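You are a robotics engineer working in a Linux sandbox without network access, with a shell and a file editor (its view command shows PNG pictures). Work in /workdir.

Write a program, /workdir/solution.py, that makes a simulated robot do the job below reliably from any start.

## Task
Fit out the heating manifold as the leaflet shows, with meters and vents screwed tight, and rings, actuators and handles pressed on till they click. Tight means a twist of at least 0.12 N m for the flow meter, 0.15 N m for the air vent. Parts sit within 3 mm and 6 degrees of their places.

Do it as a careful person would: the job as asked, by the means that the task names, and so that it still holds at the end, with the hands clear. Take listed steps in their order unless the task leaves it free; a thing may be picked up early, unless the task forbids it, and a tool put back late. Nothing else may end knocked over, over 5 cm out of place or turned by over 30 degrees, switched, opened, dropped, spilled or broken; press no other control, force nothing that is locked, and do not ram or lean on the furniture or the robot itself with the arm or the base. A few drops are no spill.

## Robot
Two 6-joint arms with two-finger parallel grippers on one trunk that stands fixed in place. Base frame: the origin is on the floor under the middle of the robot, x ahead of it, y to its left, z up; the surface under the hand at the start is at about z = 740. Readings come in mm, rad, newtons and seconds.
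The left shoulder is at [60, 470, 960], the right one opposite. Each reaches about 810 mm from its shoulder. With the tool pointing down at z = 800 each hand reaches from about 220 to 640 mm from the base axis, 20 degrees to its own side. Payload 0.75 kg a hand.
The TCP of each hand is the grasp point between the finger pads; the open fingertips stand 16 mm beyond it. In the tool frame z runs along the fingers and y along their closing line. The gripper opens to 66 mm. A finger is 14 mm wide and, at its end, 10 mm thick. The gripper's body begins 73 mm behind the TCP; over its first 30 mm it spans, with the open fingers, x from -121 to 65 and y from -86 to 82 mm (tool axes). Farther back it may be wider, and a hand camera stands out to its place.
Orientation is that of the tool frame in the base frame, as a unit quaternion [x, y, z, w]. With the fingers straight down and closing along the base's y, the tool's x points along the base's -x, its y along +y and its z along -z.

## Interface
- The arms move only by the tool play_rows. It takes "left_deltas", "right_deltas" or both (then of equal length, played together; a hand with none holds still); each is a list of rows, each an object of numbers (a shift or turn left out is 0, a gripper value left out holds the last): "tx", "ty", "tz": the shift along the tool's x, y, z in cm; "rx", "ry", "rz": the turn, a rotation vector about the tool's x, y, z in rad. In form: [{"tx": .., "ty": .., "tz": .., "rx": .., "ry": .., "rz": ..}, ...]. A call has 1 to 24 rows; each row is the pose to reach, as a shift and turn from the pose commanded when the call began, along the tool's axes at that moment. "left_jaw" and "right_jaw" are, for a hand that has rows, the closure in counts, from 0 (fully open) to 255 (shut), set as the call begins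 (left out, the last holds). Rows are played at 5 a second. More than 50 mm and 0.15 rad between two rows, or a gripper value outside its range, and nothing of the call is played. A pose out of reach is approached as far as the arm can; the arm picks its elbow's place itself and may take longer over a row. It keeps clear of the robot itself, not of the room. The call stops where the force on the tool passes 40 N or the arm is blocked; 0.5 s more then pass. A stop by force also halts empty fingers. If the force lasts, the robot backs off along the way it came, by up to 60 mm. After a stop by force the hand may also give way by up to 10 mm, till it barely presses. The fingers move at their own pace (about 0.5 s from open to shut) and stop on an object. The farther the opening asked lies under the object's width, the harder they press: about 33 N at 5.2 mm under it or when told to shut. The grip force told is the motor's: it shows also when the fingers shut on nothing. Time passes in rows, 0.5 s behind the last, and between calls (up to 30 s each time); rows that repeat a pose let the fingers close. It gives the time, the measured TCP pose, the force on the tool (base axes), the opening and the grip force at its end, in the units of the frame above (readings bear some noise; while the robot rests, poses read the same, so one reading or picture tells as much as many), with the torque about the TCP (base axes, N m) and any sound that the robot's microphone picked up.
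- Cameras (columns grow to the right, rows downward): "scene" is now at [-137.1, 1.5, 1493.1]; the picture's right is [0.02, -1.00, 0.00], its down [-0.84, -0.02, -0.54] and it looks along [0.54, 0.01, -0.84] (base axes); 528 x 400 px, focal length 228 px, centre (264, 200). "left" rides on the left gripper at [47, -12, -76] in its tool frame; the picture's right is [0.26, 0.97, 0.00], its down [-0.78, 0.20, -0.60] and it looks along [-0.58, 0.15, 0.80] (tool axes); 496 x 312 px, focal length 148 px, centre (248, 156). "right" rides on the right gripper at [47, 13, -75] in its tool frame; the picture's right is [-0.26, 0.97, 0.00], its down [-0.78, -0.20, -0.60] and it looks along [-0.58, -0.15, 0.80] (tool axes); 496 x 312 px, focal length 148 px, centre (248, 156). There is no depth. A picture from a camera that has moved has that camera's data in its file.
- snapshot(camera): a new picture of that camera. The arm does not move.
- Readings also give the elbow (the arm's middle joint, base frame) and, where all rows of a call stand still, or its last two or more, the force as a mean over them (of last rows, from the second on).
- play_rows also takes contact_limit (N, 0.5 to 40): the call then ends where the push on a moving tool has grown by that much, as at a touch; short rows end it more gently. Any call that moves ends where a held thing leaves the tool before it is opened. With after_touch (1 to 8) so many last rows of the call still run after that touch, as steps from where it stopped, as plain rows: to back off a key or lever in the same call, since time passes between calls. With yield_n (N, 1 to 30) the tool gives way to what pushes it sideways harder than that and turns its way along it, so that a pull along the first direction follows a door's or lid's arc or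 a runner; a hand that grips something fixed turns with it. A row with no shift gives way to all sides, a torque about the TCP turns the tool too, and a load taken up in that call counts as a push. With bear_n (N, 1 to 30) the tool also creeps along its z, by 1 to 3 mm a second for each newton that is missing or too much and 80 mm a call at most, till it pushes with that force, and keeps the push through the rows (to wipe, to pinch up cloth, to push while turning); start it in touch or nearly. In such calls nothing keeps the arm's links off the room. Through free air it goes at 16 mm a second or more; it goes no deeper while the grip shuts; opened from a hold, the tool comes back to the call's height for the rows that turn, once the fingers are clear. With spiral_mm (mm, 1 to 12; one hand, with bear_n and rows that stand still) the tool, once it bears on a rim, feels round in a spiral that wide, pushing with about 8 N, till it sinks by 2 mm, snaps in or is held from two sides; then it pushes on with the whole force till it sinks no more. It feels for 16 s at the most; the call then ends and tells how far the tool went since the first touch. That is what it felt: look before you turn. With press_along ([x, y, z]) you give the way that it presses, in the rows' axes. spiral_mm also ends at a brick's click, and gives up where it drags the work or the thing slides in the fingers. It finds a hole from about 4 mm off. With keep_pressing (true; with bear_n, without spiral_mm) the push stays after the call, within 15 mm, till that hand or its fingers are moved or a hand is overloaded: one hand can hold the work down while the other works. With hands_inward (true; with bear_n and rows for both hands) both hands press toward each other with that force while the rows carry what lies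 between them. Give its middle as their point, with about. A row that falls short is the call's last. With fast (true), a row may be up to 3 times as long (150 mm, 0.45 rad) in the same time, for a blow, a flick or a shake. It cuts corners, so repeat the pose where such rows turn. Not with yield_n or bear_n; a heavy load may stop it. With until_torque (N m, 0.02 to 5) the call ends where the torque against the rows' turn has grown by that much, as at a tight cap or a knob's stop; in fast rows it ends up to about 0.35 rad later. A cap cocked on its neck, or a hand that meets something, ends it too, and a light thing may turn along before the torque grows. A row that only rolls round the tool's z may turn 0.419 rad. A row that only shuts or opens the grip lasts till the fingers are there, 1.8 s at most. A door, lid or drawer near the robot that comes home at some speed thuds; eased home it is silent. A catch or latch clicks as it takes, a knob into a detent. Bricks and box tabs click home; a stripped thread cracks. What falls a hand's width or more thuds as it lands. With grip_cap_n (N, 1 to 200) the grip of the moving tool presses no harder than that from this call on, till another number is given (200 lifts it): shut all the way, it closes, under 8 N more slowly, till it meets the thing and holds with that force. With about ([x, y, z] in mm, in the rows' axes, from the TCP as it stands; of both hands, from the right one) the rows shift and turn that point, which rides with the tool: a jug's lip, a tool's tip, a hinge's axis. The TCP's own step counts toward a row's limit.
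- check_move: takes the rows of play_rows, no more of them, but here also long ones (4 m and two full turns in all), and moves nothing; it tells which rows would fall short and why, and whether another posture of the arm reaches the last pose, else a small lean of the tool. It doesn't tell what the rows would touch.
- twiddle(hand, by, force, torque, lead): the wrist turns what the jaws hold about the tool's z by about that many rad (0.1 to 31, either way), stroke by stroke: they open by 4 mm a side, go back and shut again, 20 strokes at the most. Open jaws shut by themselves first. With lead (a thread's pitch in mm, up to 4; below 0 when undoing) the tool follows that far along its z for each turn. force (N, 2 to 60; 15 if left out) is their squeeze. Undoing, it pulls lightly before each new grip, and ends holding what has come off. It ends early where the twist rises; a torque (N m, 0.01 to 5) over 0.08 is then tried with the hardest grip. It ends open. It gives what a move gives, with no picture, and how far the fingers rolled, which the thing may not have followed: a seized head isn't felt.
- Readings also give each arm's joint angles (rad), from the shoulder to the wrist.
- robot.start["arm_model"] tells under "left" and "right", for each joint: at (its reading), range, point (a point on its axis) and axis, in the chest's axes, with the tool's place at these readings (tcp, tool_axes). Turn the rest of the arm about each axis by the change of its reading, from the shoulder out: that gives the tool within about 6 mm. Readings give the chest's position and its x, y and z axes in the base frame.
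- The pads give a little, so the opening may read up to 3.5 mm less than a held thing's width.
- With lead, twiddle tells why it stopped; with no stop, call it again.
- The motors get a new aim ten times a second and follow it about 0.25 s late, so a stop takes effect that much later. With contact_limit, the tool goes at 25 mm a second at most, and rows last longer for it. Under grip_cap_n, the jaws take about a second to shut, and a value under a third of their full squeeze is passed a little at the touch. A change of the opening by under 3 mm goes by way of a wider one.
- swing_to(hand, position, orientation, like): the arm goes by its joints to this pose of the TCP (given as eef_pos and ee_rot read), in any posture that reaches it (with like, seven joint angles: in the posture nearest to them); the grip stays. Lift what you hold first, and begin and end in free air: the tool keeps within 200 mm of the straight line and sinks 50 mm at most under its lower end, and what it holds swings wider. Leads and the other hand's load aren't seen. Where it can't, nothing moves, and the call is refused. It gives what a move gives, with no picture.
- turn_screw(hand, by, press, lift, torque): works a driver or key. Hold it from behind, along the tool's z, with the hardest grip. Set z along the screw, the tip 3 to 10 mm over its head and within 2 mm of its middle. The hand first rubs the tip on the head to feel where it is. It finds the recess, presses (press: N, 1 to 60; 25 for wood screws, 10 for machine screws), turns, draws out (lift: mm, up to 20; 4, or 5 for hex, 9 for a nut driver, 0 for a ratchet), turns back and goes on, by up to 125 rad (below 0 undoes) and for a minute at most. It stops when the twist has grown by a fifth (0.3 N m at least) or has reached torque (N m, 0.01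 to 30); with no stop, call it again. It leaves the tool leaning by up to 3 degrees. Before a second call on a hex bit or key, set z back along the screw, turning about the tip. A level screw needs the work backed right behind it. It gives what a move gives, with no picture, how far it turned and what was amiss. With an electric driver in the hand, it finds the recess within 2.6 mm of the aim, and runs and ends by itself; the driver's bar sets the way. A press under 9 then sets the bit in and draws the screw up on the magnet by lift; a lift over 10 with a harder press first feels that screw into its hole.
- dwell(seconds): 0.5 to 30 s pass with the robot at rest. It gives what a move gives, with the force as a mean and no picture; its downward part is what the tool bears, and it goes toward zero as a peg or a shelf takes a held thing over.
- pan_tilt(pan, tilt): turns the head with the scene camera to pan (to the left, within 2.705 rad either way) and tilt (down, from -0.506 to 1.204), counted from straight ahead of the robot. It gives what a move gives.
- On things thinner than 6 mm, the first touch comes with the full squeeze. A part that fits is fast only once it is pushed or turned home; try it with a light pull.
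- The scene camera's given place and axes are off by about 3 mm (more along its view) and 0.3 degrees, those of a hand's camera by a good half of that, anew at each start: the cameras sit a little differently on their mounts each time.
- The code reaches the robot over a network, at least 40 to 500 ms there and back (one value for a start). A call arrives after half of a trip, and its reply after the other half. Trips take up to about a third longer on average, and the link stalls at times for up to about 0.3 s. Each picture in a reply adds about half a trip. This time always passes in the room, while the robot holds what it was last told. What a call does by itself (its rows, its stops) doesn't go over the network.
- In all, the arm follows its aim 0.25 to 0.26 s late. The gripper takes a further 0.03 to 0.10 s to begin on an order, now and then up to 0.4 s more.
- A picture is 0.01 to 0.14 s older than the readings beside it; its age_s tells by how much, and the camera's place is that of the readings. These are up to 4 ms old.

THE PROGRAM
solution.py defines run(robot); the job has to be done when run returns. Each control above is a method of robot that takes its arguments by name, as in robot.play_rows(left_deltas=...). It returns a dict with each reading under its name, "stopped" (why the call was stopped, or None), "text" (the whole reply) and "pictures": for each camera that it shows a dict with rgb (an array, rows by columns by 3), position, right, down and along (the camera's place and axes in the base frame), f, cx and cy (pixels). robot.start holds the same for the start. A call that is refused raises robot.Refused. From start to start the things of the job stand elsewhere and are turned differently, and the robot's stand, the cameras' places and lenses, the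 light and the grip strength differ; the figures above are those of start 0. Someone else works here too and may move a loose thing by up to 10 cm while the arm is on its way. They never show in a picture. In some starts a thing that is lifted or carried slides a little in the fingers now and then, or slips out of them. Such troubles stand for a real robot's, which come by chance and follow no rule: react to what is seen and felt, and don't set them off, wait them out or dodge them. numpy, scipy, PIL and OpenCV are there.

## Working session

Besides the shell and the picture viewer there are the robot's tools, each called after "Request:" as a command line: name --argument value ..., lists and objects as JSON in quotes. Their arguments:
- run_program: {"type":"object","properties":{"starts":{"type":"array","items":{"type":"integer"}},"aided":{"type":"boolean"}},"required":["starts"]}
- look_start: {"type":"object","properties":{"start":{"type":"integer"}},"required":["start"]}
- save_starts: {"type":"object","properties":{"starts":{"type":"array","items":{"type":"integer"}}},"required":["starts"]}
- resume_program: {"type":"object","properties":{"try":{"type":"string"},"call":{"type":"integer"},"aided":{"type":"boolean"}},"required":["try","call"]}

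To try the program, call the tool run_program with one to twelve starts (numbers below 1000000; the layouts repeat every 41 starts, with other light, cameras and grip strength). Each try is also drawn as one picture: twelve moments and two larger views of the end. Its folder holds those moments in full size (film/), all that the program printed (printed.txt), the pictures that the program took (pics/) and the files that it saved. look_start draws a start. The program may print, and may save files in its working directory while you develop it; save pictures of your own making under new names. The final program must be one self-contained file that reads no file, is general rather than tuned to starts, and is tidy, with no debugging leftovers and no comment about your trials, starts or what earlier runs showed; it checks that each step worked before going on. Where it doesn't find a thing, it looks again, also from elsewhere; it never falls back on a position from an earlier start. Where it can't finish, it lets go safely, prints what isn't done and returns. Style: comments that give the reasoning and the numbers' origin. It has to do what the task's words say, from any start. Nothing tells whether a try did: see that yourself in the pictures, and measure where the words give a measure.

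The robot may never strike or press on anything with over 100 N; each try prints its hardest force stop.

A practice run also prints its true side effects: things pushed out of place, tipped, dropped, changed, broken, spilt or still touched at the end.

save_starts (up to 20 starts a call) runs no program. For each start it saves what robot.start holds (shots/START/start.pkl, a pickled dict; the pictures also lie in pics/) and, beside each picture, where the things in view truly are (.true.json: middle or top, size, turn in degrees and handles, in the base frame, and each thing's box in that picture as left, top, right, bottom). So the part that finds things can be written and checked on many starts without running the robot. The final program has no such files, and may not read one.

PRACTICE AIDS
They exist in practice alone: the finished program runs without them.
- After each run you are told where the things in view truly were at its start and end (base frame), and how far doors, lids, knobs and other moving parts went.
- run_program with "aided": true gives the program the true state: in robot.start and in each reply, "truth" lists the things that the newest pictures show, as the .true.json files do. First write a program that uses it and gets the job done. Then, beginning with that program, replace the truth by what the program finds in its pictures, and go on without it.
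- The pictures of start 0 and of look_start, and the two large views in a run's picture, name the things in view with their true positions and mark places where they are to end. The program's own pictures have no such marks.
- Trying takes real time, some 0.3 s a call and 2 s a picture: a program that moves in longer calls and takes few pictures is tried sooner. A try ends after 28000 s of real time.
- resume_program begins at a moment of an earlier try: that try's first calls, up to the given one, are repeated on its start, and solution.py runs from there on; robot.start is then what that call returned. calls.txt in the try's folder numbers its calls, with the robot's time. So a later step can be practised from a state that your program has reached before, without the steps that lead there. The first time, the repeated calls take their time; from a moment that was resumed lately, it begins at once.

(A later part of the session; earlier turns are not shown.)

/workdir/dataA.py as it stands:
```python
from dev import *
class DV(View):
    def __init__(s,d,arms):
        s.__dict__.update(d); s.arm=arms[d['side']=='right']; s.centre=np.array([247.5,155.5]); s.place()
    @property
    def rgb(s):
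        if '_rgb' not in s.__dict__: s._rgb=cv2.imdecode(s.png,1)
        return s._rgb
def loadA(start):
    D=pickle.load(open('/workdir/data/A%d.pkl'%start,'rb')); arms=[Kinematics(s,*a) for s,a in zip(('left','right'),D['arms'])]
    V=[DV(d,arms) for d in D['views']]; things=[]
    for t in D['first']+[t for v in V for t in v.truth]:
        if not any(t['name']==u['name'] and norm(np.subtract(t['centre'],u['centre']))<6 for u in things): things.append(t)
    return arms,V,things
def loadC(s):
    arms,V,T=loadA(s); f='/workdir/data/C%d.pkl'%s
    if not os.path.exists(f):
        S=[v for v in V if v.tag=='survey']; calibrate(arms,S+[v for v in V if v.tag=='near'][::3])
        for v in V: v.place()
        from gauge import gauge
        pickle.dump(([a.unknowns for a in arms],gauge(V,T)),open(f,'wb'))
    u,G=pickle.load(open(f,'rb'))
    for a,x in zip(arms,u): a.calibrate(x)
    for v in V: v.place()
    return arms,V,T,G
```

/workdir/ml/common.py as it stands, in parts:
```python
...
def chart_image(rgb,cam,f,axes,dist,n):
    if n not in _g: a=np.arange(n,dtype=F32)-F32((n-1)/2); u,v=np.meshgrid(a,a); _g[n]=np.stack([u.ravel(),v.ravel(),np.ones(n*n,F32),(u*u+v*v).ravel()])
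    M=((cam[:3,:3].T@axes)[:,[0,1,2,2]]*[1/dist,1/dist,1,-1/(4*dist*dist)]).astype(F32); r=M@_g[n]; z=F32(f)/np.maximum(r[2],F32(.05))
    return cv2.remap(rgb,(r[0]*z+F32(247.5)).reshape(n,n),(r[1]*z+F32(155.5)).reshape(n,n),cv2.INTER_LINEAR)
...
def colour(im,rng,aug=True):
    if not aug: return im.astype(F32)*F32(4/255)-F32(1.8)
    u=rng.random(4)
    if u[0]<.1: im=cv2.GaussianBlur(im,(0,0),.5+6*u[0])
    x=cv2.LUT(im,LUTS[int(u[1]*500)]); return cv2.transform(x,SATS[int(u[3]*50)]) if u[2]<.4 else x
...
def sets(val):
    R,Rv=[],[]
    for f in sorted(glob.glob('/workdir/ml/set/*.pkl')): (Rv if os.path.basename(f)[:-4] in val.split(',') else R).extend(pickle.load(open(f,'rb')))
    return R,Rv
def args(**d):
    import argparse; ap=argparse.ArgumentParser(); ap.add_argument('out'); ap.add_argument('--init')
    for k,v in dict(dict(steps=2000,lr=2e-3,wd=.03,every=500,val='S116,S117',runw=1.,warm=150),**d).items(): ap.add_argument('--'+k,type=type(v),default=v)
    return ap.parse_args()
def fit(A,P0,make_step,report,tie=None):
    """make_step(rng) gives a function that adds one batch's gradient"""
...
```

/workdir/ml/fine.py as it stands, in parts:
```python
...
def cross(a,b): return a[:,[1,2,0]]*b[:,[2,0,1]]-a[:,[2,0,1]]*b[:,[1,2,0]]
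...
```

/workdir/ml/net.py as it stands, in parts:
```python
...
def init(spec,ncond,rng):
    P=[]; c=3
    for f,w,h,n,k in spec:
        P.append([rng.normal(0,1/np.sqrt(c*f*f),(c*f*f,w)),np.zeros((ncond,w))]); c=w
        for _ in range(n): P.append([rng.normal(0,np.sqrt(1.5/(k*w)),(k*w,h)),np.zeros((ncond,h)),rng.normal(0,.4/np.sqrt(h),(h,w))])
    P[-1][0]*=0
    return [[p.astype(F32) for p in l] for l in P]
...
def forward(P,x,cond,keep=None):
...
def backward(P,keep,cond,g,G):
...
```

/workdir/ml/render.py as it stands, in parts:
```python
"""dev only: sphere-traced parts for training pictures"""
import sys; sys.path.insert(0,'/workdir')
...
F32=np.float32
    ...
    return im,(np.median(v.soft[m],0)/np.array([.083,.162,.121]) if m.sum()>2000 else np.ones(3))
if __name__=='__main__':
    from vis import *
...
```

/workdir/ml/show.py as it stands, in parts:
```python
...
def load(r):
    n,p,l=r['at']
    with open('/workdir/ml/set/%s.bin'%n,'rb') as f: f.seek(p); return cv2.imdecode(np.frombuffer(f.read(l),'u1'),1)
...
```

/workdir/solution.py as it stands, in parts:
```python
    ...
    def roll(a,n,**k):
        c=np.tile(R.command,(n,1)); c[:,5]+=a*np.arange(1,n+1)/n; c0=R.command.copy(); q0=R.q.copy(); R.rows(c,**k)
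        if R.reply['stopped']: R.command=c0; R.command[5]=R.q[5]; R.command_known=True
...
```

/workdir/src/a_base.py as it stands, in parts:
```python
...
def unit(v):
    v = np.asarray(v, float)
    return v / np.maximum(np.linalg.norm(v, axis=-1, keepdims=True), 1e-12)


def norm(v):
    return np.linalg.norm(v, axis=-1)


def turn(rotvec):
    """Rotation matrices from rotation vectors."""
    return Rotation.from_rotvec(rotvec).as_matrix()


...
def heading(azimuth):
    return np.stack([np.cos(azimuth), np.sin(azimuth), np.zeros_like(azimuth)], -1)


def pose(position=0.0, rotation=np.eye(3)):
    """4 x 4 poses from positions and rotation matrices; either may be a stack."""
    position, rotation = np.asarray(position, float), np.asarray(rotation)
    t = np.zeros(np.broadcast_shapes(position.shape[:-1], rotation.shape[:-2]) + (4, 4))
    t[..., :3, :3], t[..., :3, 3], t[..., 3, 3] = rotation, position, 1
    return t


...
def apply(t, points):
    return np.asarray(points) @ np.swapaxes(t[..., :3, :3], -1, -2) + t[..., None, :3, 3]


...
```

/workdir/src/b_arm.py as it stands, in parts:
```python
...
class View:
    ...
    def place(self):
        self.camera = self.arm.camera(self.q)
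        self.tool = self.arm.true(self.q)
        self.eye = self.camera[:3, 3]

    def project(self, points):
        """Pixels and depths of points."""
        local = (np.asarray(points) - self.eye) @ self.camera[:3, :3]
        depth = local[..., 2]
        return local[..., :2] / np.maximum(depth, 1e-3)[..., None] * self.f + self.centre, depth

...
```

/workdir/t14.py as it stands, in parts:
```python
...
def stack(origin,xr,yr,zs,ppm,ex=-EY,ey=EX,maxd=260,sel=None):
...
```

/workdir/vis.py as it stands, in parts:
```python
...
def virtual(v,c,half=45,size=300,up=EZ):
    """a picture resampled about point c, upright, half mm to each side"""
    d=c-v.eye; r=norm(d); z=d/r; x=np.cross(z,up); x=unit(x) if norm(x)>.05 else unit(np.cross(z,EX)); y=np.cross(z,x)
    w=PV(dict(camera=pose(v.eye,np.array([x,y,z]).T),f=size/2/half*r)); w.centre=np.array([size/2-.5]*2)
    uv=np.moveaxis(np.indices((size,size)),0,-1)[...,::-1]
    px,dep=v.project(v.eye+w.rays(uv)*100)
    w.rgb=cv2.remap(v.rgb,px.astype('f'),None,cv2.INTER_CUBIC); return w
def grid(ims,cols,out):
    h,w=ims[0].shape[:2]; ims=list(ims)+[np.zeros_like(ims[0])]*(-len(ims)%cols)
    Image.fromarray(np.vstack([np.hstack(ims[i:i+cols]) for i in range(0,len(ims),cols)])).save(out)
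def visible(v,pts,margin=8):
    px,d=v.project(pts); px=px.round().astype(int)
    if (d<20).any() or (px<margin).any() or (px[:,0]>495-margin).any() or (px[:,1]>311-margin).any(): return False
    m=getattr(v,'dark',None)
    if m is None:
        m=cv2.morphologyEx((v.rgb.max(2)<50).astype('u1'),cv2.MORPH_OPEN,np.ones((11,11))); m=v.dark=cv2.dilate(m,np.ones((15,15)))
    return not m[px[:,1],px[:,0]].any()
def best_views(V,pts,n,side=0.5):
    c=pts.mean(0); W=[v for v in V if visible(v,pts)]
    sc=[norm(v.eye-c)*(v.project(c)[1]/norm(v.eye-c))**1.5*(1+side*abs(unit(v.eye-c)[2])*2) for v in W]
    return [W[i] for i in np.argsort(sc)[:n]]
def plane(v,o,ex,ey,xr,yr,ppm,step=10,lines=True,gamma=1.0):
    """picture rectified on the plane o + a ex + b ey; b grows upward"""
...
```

```bash
cd /workdir/ml; cat > det.py <<'EOF'
"""the net that proposes things; weights tied under quarter turns"""
from common import *
NC,NO=17,9; SPEC=((4,32,32,2,9),(2,64,64,4,9),(1,96,192,1,1),(1,NC*NO,0,0,1))
CW=np.array([1.2,1,1.5,.8,1.2,1.3,1.3,1.3,1.2,.45,.9,1.1,1.1,.5,.15,.2,.6])
def crop(r,rgb,rng,n,aug=True):
    rows=r['rows']; cam=r['camera']; eye=cam[:3,3]; d=rows[:,1:4]-eye; rg=norm(d); d=d/rg[:,None]; k=rows[:,0].astype(int); vis=rows[:,10]
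    w=CW[k]*(vis>.4)*(rg<480)*np.where(rg<125,.15,1)*np.where((rows[:,11]==1)&(k<9),1.5,1)*np.where(rows[:,11]>1.5,rows[:,11],1)
    if rng.random()<.2 or w.sum()==0:
        z=unit(np.r_[(rng.uniform([0,0],[496,312])-[247.5,155.5])/r['f'],1])@cam[:3,:3].T; dist=np.clip((eye[2]-rng.uniform(750,820))/max(-z[2],.45),90,480); jit=0
    else:
        i=rng.choice(len(w),p=w/w.sum()); z=d[i]; dist=rg[i]*np.exp(rng.uniform(-.36,.3)+(rng.uniform(0,.22) if 8<k[i]<14 else 0)); jit=n*.25
    x=unit(np.cross(z,rng.normal(size=3))); y=np.cross(z,x); z=unit(z+(x*rng.uniform(-1,1)+y*rng.uniform(-1,1))*jit/dist); x=unit(x-z*(x@z)); axes=np.c_[x,np.cross(z,x)*rng.choice([-1,1]),z]
    x=colour(chart_image(rgb,cam,r['f'],axes,dist,n),rng,aug)
    l=d@axes; p=l[:,:2]/np.maximum(1+l[:,2:],1e-3); px=2*dist*p+(n-1)/2; sc=dist*(1+(p*p).sum(1))/rg; m=n//8
    T=np.zeros((m,m,NC),F32); W=np.ones((m,m,NC),F32); regs=[]; cx=np.arange(m)*8+3.5; b=eye+z*dist-r['board']
    if not(-520<b[1]<330): W[...,16]=0
    if b[1]>420: W[...,15]=0
    if r.get('partial'): W*=.1
    use=np.flatnonzero((np.abs(px-(n-1)/2)<n/2+12).all(1)&(vis>.06)&(sc>.4)&(sc<2.3)); pos=[]
    for i in use:
        dx,dy=px[i,0]-cx,px[i,1]-cx; dd=np.hypot(dx[None],dy[:,None]); edge=n/2-np.abs(px[i]-(n-1)/2).max(); good=vis[i]>.4 and .62<sc[i]<1.75 and rg[i]<520 and edge>3
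        W[...,k[i]][dd<(11 if good else 16)]=0
        if good: pos.append((i,dx,dy,dd,edge))
    for i,dx,dy,dd,edge in pos:
        T[...,k[i]][dd<6.5]=1; W[...,k[i]][dd<6.5]=1; iy,ix=np.nonzero(dd<10.5); t=np.full((len(ix),NO),np.nan,F32); t[:,1]=dx[ix]/8; t[:,2]=dy[iy]/8; t[:,3]=np.log(sc[i])*5
        def local(a): a=a@axes; return a-(l[i]+EZ)*(a@(l[i]+EZ))/(1+l[i,2])+2*EZ*(a@l[i])
        if rows[i,4]==rows[i,4]: t[:,4:7]=local(rows[i,4:7])
        if rows[i,7]==rows[i,7]:
            a=local(rows[i,7:10])
            if k[i]==1: t[:,4:7]=a*-np.sign(a[2])
            else: t[:,7:]=a[0]**2-a[1]**2,2*a[0]*a[1]
        ww=np.where(dd[iy,ix]<6.5,1,.35); regs.append((iy,ix,k[i],t,ww/ww.sum()*(.3 if k[i] in(14,15) else 1)*np.clip(edge/24,.2,1)*min(vis[i]+.2,1),rows[i,11]!=F32(1.001)))
    return x,T,W,regs
LW=np.array([0,1.2,1.2,.7,2.5,2.5,2.5,1.6,1.6],F32)
def loss(out,batch,S):
    shape=out.shape; out=out.reshape(*shape[:3],NC,NO); g=np.zeros_like(out); T=np.stack([b[1] for b in batch]); W=np.stack([b[2] for b in batch]); p=1/(1+np.exp(-np.clip(out[...,0],-25,25))); e=p-T
    g[...,0]=W*e*np.where(T>0,1.,np.abs(e)*.9+.1)*1.5; S['heat']+=float((W*e*e).sum()); S['n']+=len(batch); S['fp']+=float(((p>.3)*(W>0)*(T==0)).sum())
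    R=[(np.full(len(r[0]),j),r[0],r[1],np.full(len(r[0]),r[2]),r[3],r[4],np.full(len(r[0]),r[5]),np.full(len(r[0]),p[j,r[0],r[1],r[2]].max())) for j,b in enumerate(batch) for r in b[3] if len(r[0])]
    if R:
        j,iy,ix,k,t,w,real,top=(np.concatenate(c) for c in zip(*R)); o=out[j,iy,ix,k]; e=np.nan_to_num(o-t); err=np.hypot(e[:,1],e[:,2])*8; gr=np.zeros_like(e)
        for sl,delta in((slice(1,3),.06),(slice(3,4),.06),(slice(4,7),.04),(slice(7,9),.05)): gr[:,sl]=e[:,sl]/np.sqrt((e[:,sl]**2).sum(1,keepdims=True)+delta**2)
        np.add.at(g,(j,iy,ix,k),gr*LW*w[:,None].astype(F32))
        for tag,m in(('R',real&(k<9)),('S',~real),('M',(k>8)&(k<14))):
            S[tag+'w']+=w[m].sum(); S[tag+'miss']+=(w*(top<.3))[m].sum()*100; S[tag+'off']+=(w*err)[m].sum(); S[tag+'sc']+=(w*np.abs(e[:,3])*20)[m].sum(); S[tag+'ax']+=(w*norm(e[:,4:7])*57)[m].sum()
    return g.reshape(shape)
def stream(R,pw,rng,n,per):
    buf=[]
    while True:
        for i in rng.choice(len(R),512,p=pw):
            rgb=load(R[i]); buf+=[crop(R[i],rgb,rng,n) for _ in range(per)]
            while len(buf)>(200 if n==96 else 30): j=rng.integers(len(buf)); buf[j],buf[-1]=buf[-1],buf[j]; yield buf.pop()
def fmt(S): return 'heat %.3f fp %.3f '%(S['heat']/S['n'],S['fp']/S['n'])+' '.join('|%s %.1f%% %.2f %.1f %.1f'%(t,*(S[t+k]/max(S[t+'w'],1e-9) for k in('miss','off','sc','ax'))) for t in 'RSM')
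def sides(P):
    c=3; out=[]
    for l in P: out.append(int(round(np.sqrt(len(l[0])/c)))); c=l[-1].shape[1] if len(l)==3 else l[0].shape[1]
    return out
def quarter(w,f,first,k):
    """the weights (f*f*cin, cout) for the copy turned by k quarters"""
    w=np.rot90(w.reshape(f,f,-1,w.shape[-1]),k); return (w if first else np.roll(w,k*w.shape[2]//4,2)).reshape(-1,w.shape[-1])
def make_tie(P):
    fs=sides(P); n=len(P)
    def tie(i,j,g):
        if i==n-1: return g
        q=g.shape[1]//4
        if j==1: return np.tile(g.reshape(len(g),4,q).mean(1),4)
        f=fs[i] if j==0 else 1; b=sum(quarter(g[:,k*q:(k+1)*q],f,i==0,-k) for k in range(4))*F32(.25)
        return np.hstack([quarter(b,f,i==0,k) for k in range(4)])
    return tie
if __name__=='__main__':
    A=args(batch=12,every=1000); R,Rv=sets(A.val); pw=np.array([A.runw if r['at'][0][0]=='R' else 1. for r in R]); pw/=pw.sum(); rng=np.random.default_rng(0); val=[]
    for r in [Rv[i] for i in rng.integers(len(Rv),size=500)]: c=crop(r,load(r),rng,96,False); val.append((np.round((c[0]+1.8)*255/4).astype('u1'),*c[1:]))
    if A.init: P0=pickle.load(open(A.init,'rb')); tie=make_tie(P0)
    else:
        P0=net.init(SPEC,1,rng); tie=make_tie(P0); P0=[[tie(i,j,p)*F32(2) for j,p in enumerate(l)] for i,l in enumerate(P0)]; P0[-1][1][0,::NO]=-5
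    def make_step(rng):
        small,big=stream(R,pw,rng,96,5),stream(R,pw,rng,160,2)
        def one(P,G,S):
            for src,cnt in [(small,4)]*(A.batch//6)+[(big,1)]*(A.batch//12):
                b=[next(src) for _ in range(cnt)]; keep=[]; c=np.ones((cnt,1),F32); out=net.forward(P,np.stack([c[0] for c in b]),c,keep); net.backward(P,keep,c,loss(out,b,S),G)
        return one
    def report(P,S):
        Sv=defaultdict(float)
        for j in range(0,len(val),4): loss(net.forward(P,colour(np.stack([c[0] for c in val[j:j+4]]),0,False),np.ones((4,1),F32)),val[j:j+4],Sv)
        return fmt(S)+'  VAL '+fmt(Sv)
    print(len(R),'pictures'); fit(A,P0,make_step,report,tie)
EOF
python - <<'EOF'
from det import *
rng=np.random.default_rng(0); P=net.init(SPEC,1,rng); tie=make_tie(P); P=[[tie(i,j,p)*F32(2) for j,p in enumerate(l)] for i,l in enumerate(P)]
x=rng.normal(size=(1,32,32,3)).astype('f'); c=np.ones((1,1),'f')
a=net.forward(P[:-1],x,c); b=net.forward(P[:-1],np.ascontiguousarray(np.rot90(x,1,(1,2))),c)
print(a.std(),[np.abs(np.roll(np.rot90(a,1,(1,2)),k*24,3)-b).max() for k in range(4)], sum(p.size for l in P for p in l))
EOF
timeout 200 python det.py /tmp/d.pkl --steps 40 --every 20; cat f1.log | tail -3; cat show.py | head -20; sed -n 1,40p render.py
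```

```text
1.3235667 [np.float32(5.734972), np.float32(2.861023e-06), np.float32(5.734973), np.float32(6.68472)] 252601
17840 pictures
252601 weights
20 3 heat 4.060 fp 0.000 |R 100.0% 5.83 19.4 49.4 |S 100.0% 5.90 18.6 56.4 |M 100.0% 5.91 18.5 0.0  VAL heat 3.462 fp 0.000 |R 100.0% 5.86 17.2 45.0 |S 100.0% 5.85 15.9 55.4 |M 100.0% 5.80 19.1 0.0
40 7 heat 3.506 fp 0.000 |R 100.0% 5.85 18.8 44.8 |S 100.0% 5.83 16.1 54.1 |M 100.0% 5.73 17.7 0.0  VAL heat 3.471 fp 0.000 |R 100.0% 5.82 16.8 37.4 |S 100.0% 5.81 15.6 50.8 |M 100.0% 5.75 18.6 0.0
3000 419 fn 0.027 fp 0.057 |R 1.19 1.9% 4.2 1.7 |S 1.12 1.9% 4.4 2.5 |H 0.99 1.8% 4.1 1.8 |M 1.37 2.3%  VAL |R 1.23 2.3% 4.8 2.1 |S 1.26 2.2% 5.4 3.0 |H 1.10 2.3% 5.6 2.3 |M 1.35 3.3%
4000 566 fn 0.024 fp 0.047 |R 1.13 1.8% 3.9 1.6 |S 1.06 1.9% 4.1 2.4 |H 0.92 1.7% 3.9 1.7 |M 1.34 2.2%  VAL |R 1.23 2.3% 4.5 1.7 |S 1.13 2.2% 4.9 3.1 |H 1.09 2.3% 5.7 2.3 |M 1.28 3.4%
5000 720 fn 0.021 fp 0.044 |R 1.12 1.8% 3.6 1.5 |S 1.01 1.9% 3.9 2.4 |H 0.88 1.7% 3.7 1.7 |M 1.31 2.2%  VAL |R 1.23 2.3% 4.2 1.7 |S 1.12 2.2% 4.7 3.1 |H 1.01 2.2% 5.1 2.2 |M 1.41 3.4%
from render import *
from vis import grid
def load(r):
    n,p,l=r['at']
    with open('/workdir/ml/set/%s.bin'%n,'rb') as f: f.seek(p); return cv2.imdecode(np.frombuffer(f.read(l),'u1'),1)
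if __name__=='__main__':
    R=pickle.load(open('set/%s.pkl'%sys.argv[1],'rb')); ims=[]
    for i in map(int,sys.argv[2:]):
        r=R[i]; v=PV(dict(camera=r['camera'],f=r['f'])); im=cv2.resize(load(r),None,fx=1.6,fy=1.6,interpolation=cv2.INTER_CUBIC)
        for row in r['rows']:
            p=(v.project(row[1:4])[0]+.5)*1.6-.5; c=(0,255,0) if row[10]>.45 else (255,255,0) if row[10]>.12 else (255,0,255)
            if np.abs(p).max()<2000: cv2.circle(im,tuple(p.round().astype(int).tolist()),2,c,-1)
        ims.append(im)
    grid(ims,2,'/workdir/v/a.png')
"""dev only: sphere-traced parts for training pictures"""
import sys; sys.path.insert(0,'/workdir')
from dataA import *
F32=np.float32
NAMES=['flow meter','lock ring','valve insert','valve actuator','air vent','dial thermometer','blue wing handle','red wing handle','inlet cap','port','well','stem','inlet','plug','sleeve','pack','corner']
K={n:i for i,n in enumerate(NAMES)}
LEN={0:72,1:13,2:31,3:52.5,4:67,5:34,6:21,7:21,8:20}
PROF={0:[(0,0),(8.6,0),(9.5,1),(9.5,13.5),(11.5,13.5),(11.5,21),(9.75,21),(9.75,36),(7,36),(7,69.5),(5,72),(0,72)],
1:[(10.3,0),(13.5,0),(14.5,1),(14.5,12),(13.5,13),(10.3,13)],
2:[(0,0),(8.6,0),(9.3,.8),(9.3,13.5),(11.4,13.5),(11.4,22.3),(10.7,23),(5,23),(5,26),(1.5,26),(1.5,31),(0,31)],
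3:[(15,0),(19.2,0),(19.2,10),(19.5,10),(19.5,46),(19,48.5),(17,50),(8,51),(8,52.5),(0,52.5),(0,30),(12,30),(12,10),(15,10)],
4:[(4,0),(7.2,0),(7.75,.8),(7.75,12.5),(9.5,12.5),(9.5,19),(11,19),(14.75,23),(14.75,52.5),(15.5,52.5),(15.5,58),(14.5,59),(4.25,60),(4.25,66.3),(3.6,67),(0,67),(0,6),(4,6)],
5:[(0,0),(3.3,0),(4.25,1.2),(4.25,21),(6,21),(6,22),(19,22),(19,33.3),(18.3,34),(0,34)],
8:[(17,0),(19,0),(19,18.8),(17.8,20),(0,20),(0,17),(17,17)],
'sl':[(10.5,0),(13.5,0),(13.5,16),(10.5,16)],'sm':[(9,0),(12,0),(12,16),(9,16)],'ss':[(5.5,0),(8.5,0),(8.5,23),(5.5,23)],
'vp':[(0,0),(13,0),(13,18),(16.5,18),(16.5,24),(14.5,24),(14.5,34),(10,34),(10,20),(0,20)],'mp':[(0,0),(13.5,0),(13.5,34),(10,34),(10,20),(0,20)],
'ap':[(0,0),(12,0),(12,34),(8,34),(8,20),(0,20)],'we':[(0,0),(9,0),(9,42),(5,42),(5,20),(0,20)],'st':[(0,0),(9,0),(9,32),(4,32),(4,41),(0,41)],
'bar':[(0,0),(16.5,0),(16.5,17),(21,17),(20,24),(20,70),(19.5,70),(19.5,324),(0,324)]}
HEX={0:(13.5,21),4:(12.5,19)}
PP=8.; _S={}
def table(k):
    if k not in _S:
        p=np.array(PROF[k],float); L=p[:,1].max(); R=p[:,0].max(); pp=PP if L<100 else 2.; z,r=np.indices((int((L+16)*pp),int((R+8)*pp)))/pp; z=z-8; d=np.full(z.shape,99.); ins=np.zeros(z.shape,bool)
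        for a,b in zip(p,np.roll(p,-1,0)):
            e=b-a
            if e[1]: ins^=((a[1]>z+1e-4)!=(b[1]>z+1e-4))&(r+1e-4<a[0]+(z-a[1])*e[0]/e[1])
            if a[0] or b[0]: t=np.clip(((r-a[0])*e[0]+(z-a[1])*e[1])/(e@e),0,1); d=np.minimum(d,np.hypot(r-a[0]-t*e[0],z-a[1]-t*e[1]))
        _S[k]=(cv2.GaussianBlur(np.where(ins,-d,d).astype(F32),(0,0),1.5)-F32(.1),L,R+(2 if k in HEX else 0),pp)
    return _S[k]
def rbox(x,y,z,h,r):
    a,b,c=np.abs(x)-(h[0]-r),np.abs(y)-(h[1]-r),np.abs(z)-(h[2]-r)
    return np.sqrt(np.maximum(a,0)**2+np.maximum(b,0)**2+np.maximum(c,0)**2)+np.minimum(np.maximum(a,np.maximum(b,c)),0)-r
def size(k): return (21,27) if k in (6,7) else table(k)[1:3]
def sdf(k,x,y,z):
    """z from the foot"""
    if k in (6,7):
        d=np.minimum(rbox(x,y,z-8.5,(7.5,6.5,8.5),1.),rbox(np.abs(x)-16.5,y,z-14,(9.5,4,7),2.2))
        return np.maximum(d,-rbox(x,y,z,(4.6,3.2,9),.3))
    d,L,R,pp=table(k); r=np.sqrt(x*x+y*y)
    if k in HEX:
```

```bash
cd /workdir; python - <<'EOF'
from dataA import *
from vis import *
arms,V,T,G=loadC(100)
F=G@pose([401.5,95-437,740],turn([0,0,-np.pi/2])); c=apply(F,[[0,0,40]])[0]
W=best_views(V,apply(F,[[-90,0,40],[90,0,40]]),6)
grid([virtual(v,c,170,420).rgb for v in W],3,'v/a.png')
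EOF
```

```text
(no output)
```

View /workdir/v/a.png

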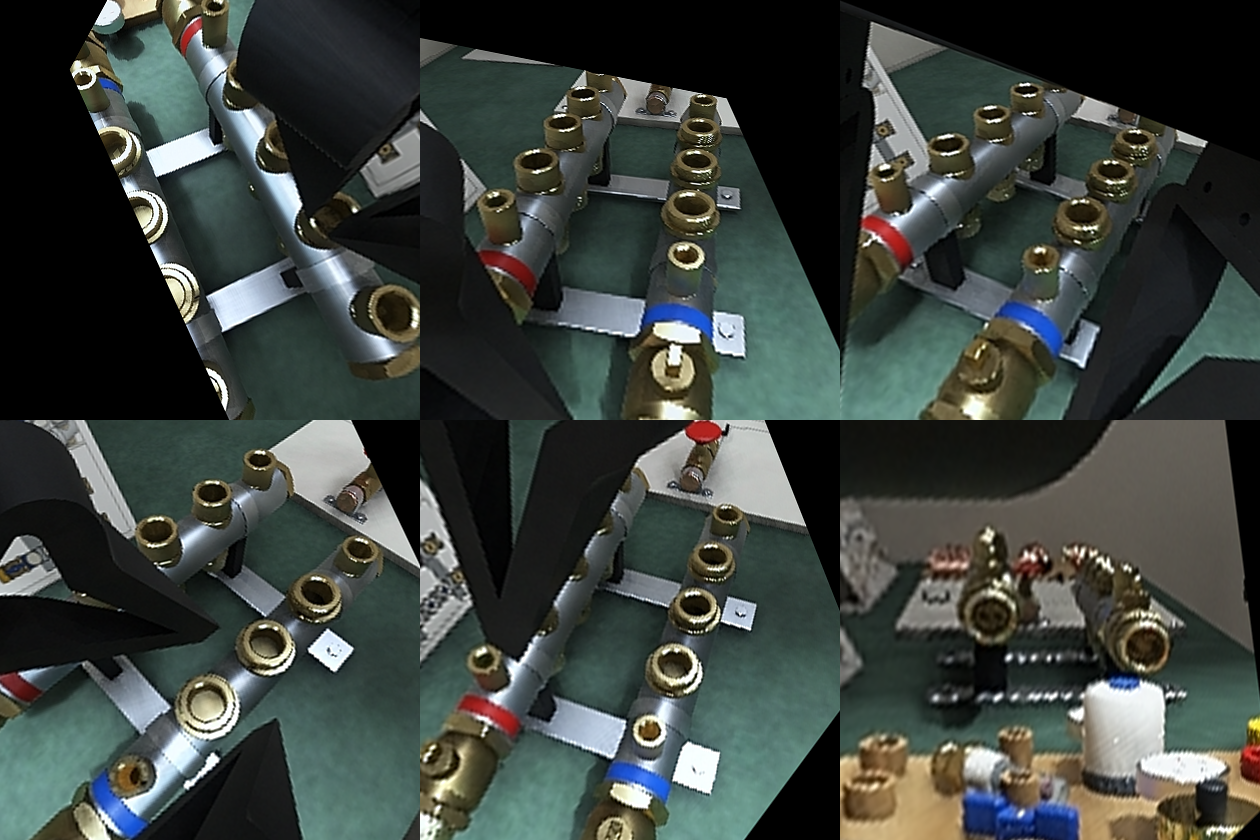

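```bash
cd /workdir; python - <<'EOF'
from dataA import *
import collections
D=collections.defaultdict(list)
for s in range(100,126):
    d=pickle.load(open('data/A%d.pkl'%s,'rb')); T=d['first']+[t for v in d['views'] for t in v['truth']]; b=[t for t in T if t['name']=='manifold kit board'][0]['centre']
    seen=set()
    for t in T:
        if t['name'] not in seen and 'size' in t: seen.add(t['name']); D[t['name']].append([t['centre'][0]-b[0],t['centre'][1]-b[1],*t['size'],t.get('yaw',0),t['foot_top_z'][1]])
for k,a in D.items(): a=np.array(a); print(k,len(a),a.min(0),a.max(0))
from vis import *
arms,V,T,G=loadC(100); B=G@pose([401.5,95,740]); W=best_views(V,apply(B,[[0,-720,0],[0,-620,0]]),3,side=0)
grid([plane(v,B[:3,3],-EY,EX,(500,900),(-200,200),1.05,50) for v in W],3,'v/a.png')
EOF
```

```text
valve insert 26 [-157. -189.   23.   23.   31. -160.  768.] [208. 252.  23.  23.  31. 131. 785.]
dial thermometer 26 [-151. -199.   38.   38.   34. -157.  774.] [187. 254.  38.  38.  34. 170. 798.]
inlet cap 26 [-156. -214.   38.   38.   20. -152.  760.] [176. 216.  38.  38.  20. 178. 778.]
flow meter 26 [-158. -138.   27.   23.   72. -156.  784.] [175. 219.  27.  23.  72. 162. 828.]
lock ring 26 [-157. -129.   29.   29.   13. -159.  753.] [165. 223.  29.  29.  13. 179. 773.]
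valve actuator 26 [-155. -133.   39.   39.   52. -175.  793.] [190. 234.  39.  39.  52. 177. 807.]
air vent 26 [-159. -204.   31.   31.   67. -175.  776.] [182. 240.  31.  31.  67. 175. 821.]
red wing handle 26 [-148. -203.   52.   13.   21. -151.  753.] [122. 211.  52.  13.  21. 174. 775.]
blue wing handle 26 [-154. -214.   52.   13.   21. -172.  753.] [118. 193.  52.  13.  21. 179. 775.]
clip pack 26 [-40. 345.  70.  45.  18. -86. 758.] [-40. 345.  70.  45.  18. -86. 758.]
manifold kit board 26 [  0.   0. 340. 265.  37. -90. 777.] [  0.   0. 340. 265.  37. -90. 777.]
olive pack 26 [ 70. 345.  60.  42.  18. -86. 758.] [ 70. 345.  60.  42.  18. -86. 758.]
box leaflet 17 [ 333.  635.  420.  193.  265.  -90. 1005.] [ 334.  635.  420.  193.  265.  -90. 1005.]
manifold leaflet 26 [ 253. -336.  420.  193.  265.  -97. 1005.] [ 310. -180.  420.  193.  265.  -80. 1005.]
brown site box 26 [-48. 635. 191. 112.   2. -90. 742.] [-48. 635. 191. 112.   2. -90. 742.]
heating manifold 26 [   0. -405.  324.  190.  122.  -90.  862.] [   0. -405.  324.  190.  122.  -90.  862.]
pipe run leaflet 1 [  289. -1045.   420.   193.   265.   -90.  1005.] [  289. -1045.   420.   193.   265.   -90.  1005.]
```

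View /workdir/v/a.png

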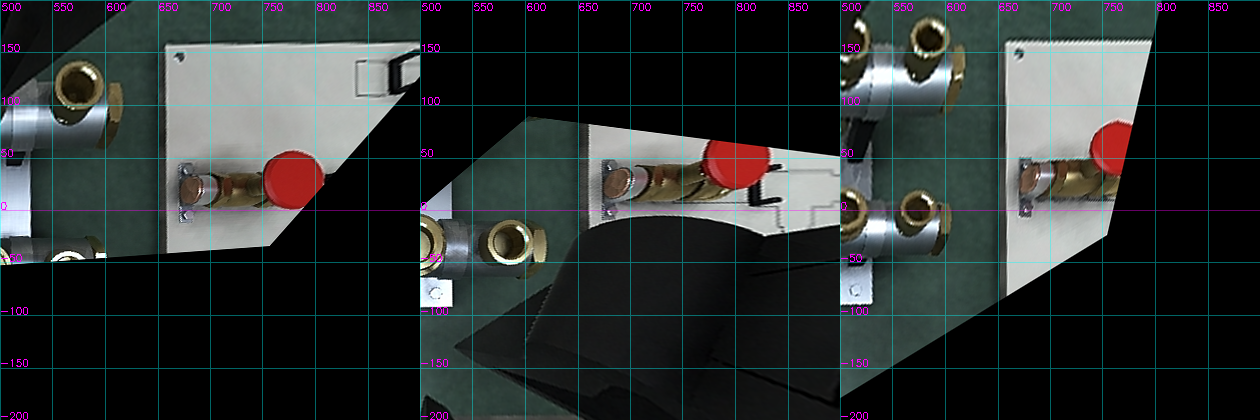

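```bash
cd /workdir; cat > src/d_kit.py <<'EOF'
from c_calib import *  # DEV

# ---------------------------------------------------------------- the kit's shapes
#
# All sizes were measured in the hand cameras' pictures. A solid is the 32 corners of a prism.

def post(radius, low, high, at=(0.0, 0.0)):
    """An upright cylinder."""
    rim = radius * heading(np.arange(16) * np.pi / 8) + [*at, 0]
    return np.vstack([rim + low * EZ, rim + high * EZ])


def block(xs, ys, zs):
    """A box between two x, two y and two z."""
    return np.tile([[x, y, z] for x in xs for y in ys for z in zs], (4, 1)).astype(float)


def finger_half_width(z):
    """A finger at the tool's z: 14 wide at the tip, widening toward its root."""
    return np.minimum(7 + 0.36 * (FINGER_TIP - z), 29)


def finger_thickness(z):
    return np.clip(3 + 0.45 * (FINGER_TIP - z), 10, 28)


FINGER_TIP = 16.0
PALM = -73.0


class Kind:
    """A kind of loose part. Its frame sits at its middle, z from foot to top, y along a handle's wings.

    stack: its sections as (radius, from, to), measured from the foot; for a handle, half its
    thickness and half its span take the radius' place.
    holds: heights above the foot at which the fingers may take it.
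    rests: tilts (degrees) at which it stays on a table, each with how little use that is for fitting it.
    """

    def __init__(self, index, name, stack, holds, rests):
        self.index, self.name, self.holds, self.rests = index, name, holds, rests
        self.winged = len(stack[0]) == 4
        self.length = max(section[-1] for section in stack)
        self.stack = np.array(stack, float)
        self.stack[:, -2:] -= self.length / 2
        self.solids = np.array([block((-s[0], s[0]), (-s[1], s[1]), s[2:]) if self.winged else post(*s)
                                for s in self.stack])
        self.points = np.unique(self.solids.reshape(-1, 3), axis=0)
        self.radius = norm(self.points[:, :2]).max()
        steps = 2 if self.winged else 36
        self.symmetries = pose(np.zeros(3), turn(np.arange(steps)[:, None] * 2 * np.pi / steps * EZ))

    def lowest(self, rotation):
        """How far its lowest point lies under its middle."""
        return -(rotation[..., 2, :] @ self.points.T).min(-1)


HANDLE_STACK = [(6.5, 7.5, 0, 17), (4, 26, 7, 21)]
METER = Kind(0, "flow meter", [(9.5, 0, 13.5), (13, 13.5, 21), (9.75, 21, 36), (7, 36, 72)], (30, 48), {0: 0, 95: 2})
RING = Kind(1, "lock ring", [(14.5, 0, 13)], (6.5, 9), {0: 0})
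INSERT = Kind(2, "valve insert", [(9.3, 0, 13.5), (11.4, 13.5, 23), (5, 23, 31)], (17, 20), {0: 0, 81: 2})
ACTUATOR = Kind(3, "actuator", [(19.5, 0, 52.5)], (26, 38), {0: 0, 90: 2, 180: 4})
VENT = Kind(4, "air vent", [(7.75, 0, 12.5), (11, 12.5, 21), (15.2, 21, 59), (4.25, 59, 67)], (36, 48), {0: 0.3, 87: 2})
THERMOMETER = Kind(5, "thermometer", [(4.25, 0, 21.5), (19, 21.5, 34)], (9, 27, 30), {0: 0.8, 56: 0.8, 90: 2, 180: 4})
BLUE_HANDLE = Kind(6, "blue handle", HANDLE_STACK, (8, 12, 16), {0: 0, 90: 2, 180: 4})
RED_HANDLE = Kind(7, "red handle", HANDLE_STACK, (8, 12, 16), {0: 0, 90: 2, 180: 4})
CAP = Kind(8, "inlet cap", [(19, 0, 20)], (10, 13), {0: 0, 90: 0.5, 180: 4})
KINDS = [METER, RING, INSERT, ACTUATOR, VENT, THERMOMETER, BLUE_HANDLE, RED_HANDLE, CAP]

# What else the nets know, numbered on from the kinds: the tops of the manifold's ports, wells and
# stems, its two ends, the board's sleeves, small packs, and a foot corner of a standing leaflet.
PORT, WELL, STEM, INLET, PLUG, SLEEVE, PACK, CORNER = range(9, 17)
CLASSES = 17

# The manifold's frame lies on the table under the middle ports. x runs along the bars, away from
# the inlets; the blue bar lies at y = -48 and z = 60, the red one at y = 48 and z = 80.
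BLUE_BAR, RED_BAR = BARS = np.array([[0, -48.0, 60], [0, 48.0, 80]])
LOOPS = (50, 0, -50)

# Each bar's features as (class, place along the bar, top above its axis, radius).
BAR_FEATURES = ([(PORT, x, 34, 14.5) for x in LOOPS] + [(PORT, 100, 34, 12), (WELL, -100, 42, 9),
                (STEM, -153, 41, 4), (INLET, -194, 0, 0), (PLUG, 127, 0, 0)])
MANIFOLD_MARKS = [(mark, bar + [x, 0, top]) for bar in BARS for mark, x, top, _ in BAR_FEATURES]
MANIFOLD_SOLIDS = np.array(
    [post(radius, 0, bar[2] + top, (x, bar[1])) for bar in BARS for _, x, top, radius in BAR_FEATURES if radius]
    + [post(9, 0, bar[2] + 32, (-153, bar[1])) for bar in BARS]
    + [block(xs, bar[1] + np.array([-r, r]), (0, bar[2] + r)) for bar in BARS
       for xs, r in (((-194, -177), 16.5), ((-177, 130), 21))]
    + [block((x - 14, x + 14), (-96, 96), (0, 7)) for x in (-85, 85)])

# The kit's board has its frame on the table under its middle. Sleeves as (x, y, radius, top).
BOARD_HALF = np.array([132.5, 170.0])
BOARD_HEIGHT = 14.0
SLEEVES = ([(x, y, 13.5, 30) for x in (36, -32) for y in (134, 76.5, 19)]
           + [(104, y, 12, 30) for y in (-76, -139.5)] + [(36, y, 8.5, 37) for y in (-55, -129)])
BOARD_MARKS = [(SLEEVE, np.array([x, y, top])) for x, y, _, top in SLEEVES]
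BOARD_SOLIDS = np.array([block(*np.outer(BOARD_HALF, [-1, 1]), (0, BOARD_HEIGHT))]
                        + [post(radius, 0, top, (x, y)) for x, y, radius, top in SLEEVES])

# A leaflet is a tent card, 420 wide, 193 deep and 265 high: here a stair that encloses it, with x
# along its foot from a corner and y toward its back.
LEAFLET_SOLIDS = np.array([block((-5, 425), (96.5 * z / 265 - 14, 200), (0, z + 8)) for z in np.linspace(20, 265, 13)])


class Seat:
    """A part's place on the manifold.

    middle: where the part's middle ends up. entry: the length over which it slides in a close fit.
    thread: the last part of that length, which is covered by screwing. torque: what counts as tight.
    """

    def __init__(self, kind, bar, along, height, entry, clicks=False, thread=0.0, torque=0.0):
        self.kind, self.entry, self.clicks, self.thread, self.torque = kind, entry, clicks, thread, torque
        self.name = "%s on the %s bar at %d" % (kind.name, "red" if bar[1] > 0 else "blue", along)
        self.middle = bar + [along, 0, height]
        # Caps point out of the inlets; the others stand upright, handles in line with their bar.
        self.local = pose(self.middle, turn(-np.pi / 2 * EY if kind is CAP else np.pi / 2 * EZ))
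        self.filled = False      # a part sits here
        self.done = False        # ... and is clicked in or screwed tight


def leaflet_steps():
    """The seats in the leaflet's order."""
    return ([Seat(METER, RED_BAR, x, 56, 14, thread=5, torque=0.12) for x in LOOPS]
            + [Seat(RING, RED_BAR, x, 48, 14.5, clicks=True) for x in LOOPS]
            + [Seat(INSERT, BLUE_BAR, x, 36, 13.5) for x in LOOPS]
            + [Seat(ACTUATOR, BLUE_BAR, x, 52, 9, clicks=True) for x in LOOPS]
            + [Seat(VENT, bar, 100, 54, 13.5, thread=4, torque=0.15) for bar in BARS[::-1]]
            + [Seat(THERMOMETER, bar, -100, 38, 21) for bar in BARS[::-1]]
            + [Seat(kind, bar, -153, 41, 10.5, clicks=True) for kind, bar in zip((BLUE_HANDLE, RED_HANDLE), BARS)]
            + [Seat(CAP, bar, -187.5, 0, 16.5) for bar in BARS[::-1]])
EOF
tail -3 ml/f1.log; ls start0 start0/pics; ls v | head -30
```

```text
4000 566 fn 0.024 fp 0.047 |R 1.13 1.8% 3.9 1.6 |S 1.06 1.9% 4.1 2.4 |H 0.92 1.7% 3.9 1.7 |M 1.34 2.2%  VAL |R 1.23 2.3% 4.5 1.7 |S 1.13 2.2% 4.9 3.1 |H 1.09 2.3% 5.7 2.3 |M 1.28 3.4%
5000 720 fn 0.021 fp 0.044 |R 1.12 1.8% 3.6 1.5 |S 1.01 1.9% 3.9 2.4 |H 0.88 1.7% 3.7 1.7 |M 1.31 2.2%  VAL |R 1.23 2.3% 4.2 1.7 |S 1.12 2.2% 4.7 3.1 |H 1.01 2.2% 5.1 2.2 |M 1.41 3.4%
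6000 891 fn 0.022 fp 0.042 |R 1.10 1.7% 3.5 1.5 |S 1.00 1.8% 3.8 2.3 |H 0.84 1.7% 3.5 1.6 |M 1.26 2.2%  VAL |R 1.17 2.1% 3.9 1.5 |S 1.10 2.1% 4.5 2.6 |H 0.97 2.1% 4.8 2.1 |M 1.26 3.2%
start0:
pics

start0/pics:
000_left.json
000_left.png
000_right.json
000_right.png
000_scene.json
000_scene.png
a.png
all0.png
all1.png
b.png
fm_left.png
fm_right.png
s0_left.png
s0_right.png
s0_scene.png
```

```bash
cd /workdir; python - <<'EOF'
from dataA import *
from vis import *
best=[]
for s in range(100,126):
    arms,V,T,G=loadC(s); t=[t for t in T if t['name']=='manifold leaflet'][0]; a=t['yaw']*DEG; e,b=heading(np.array(a)),heading(np.array(a+np.pi/2))
    o=np.array(t['centre'])*[1,1,0]-b*96.5+740*EZ; up=unit(b*np.sin(26.8*DEG)+EZ*np.cos(26.8*DEG))
    for xr in((-210,0),(0,210)):
        pts=apply(G,[o+e*x+up*y for x in (xr[0]+10,xr[1]-10) for y in (20,280)])
        for v in V:
            px,d=v.project(pts)
            if (d>20).all() and (px>0).all() and (px<[495,311]).all() and visible(v,np.r_[pts,pts.mean(0)[None],(pts[:2].mean(0))[None],(pts[2:].mean(0))[None]],0):
                best.append((xr[0],cv2.contourArea(cv2.convexHull(px.astype('f'))),plane(v,apply(G,[o])[0],G[:3,:3]@e,G[:3,:3]@up,xr,(0,297),2.6,1000,False)))
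ims=[max([b for b in best if b[0]==x],key=lambda b:b[1])[2] for x in(-210,0) if any(b[0]==x for b in best)]
grid(ims,2,'v/a.png')
EOF
```

```text
(no output)
```

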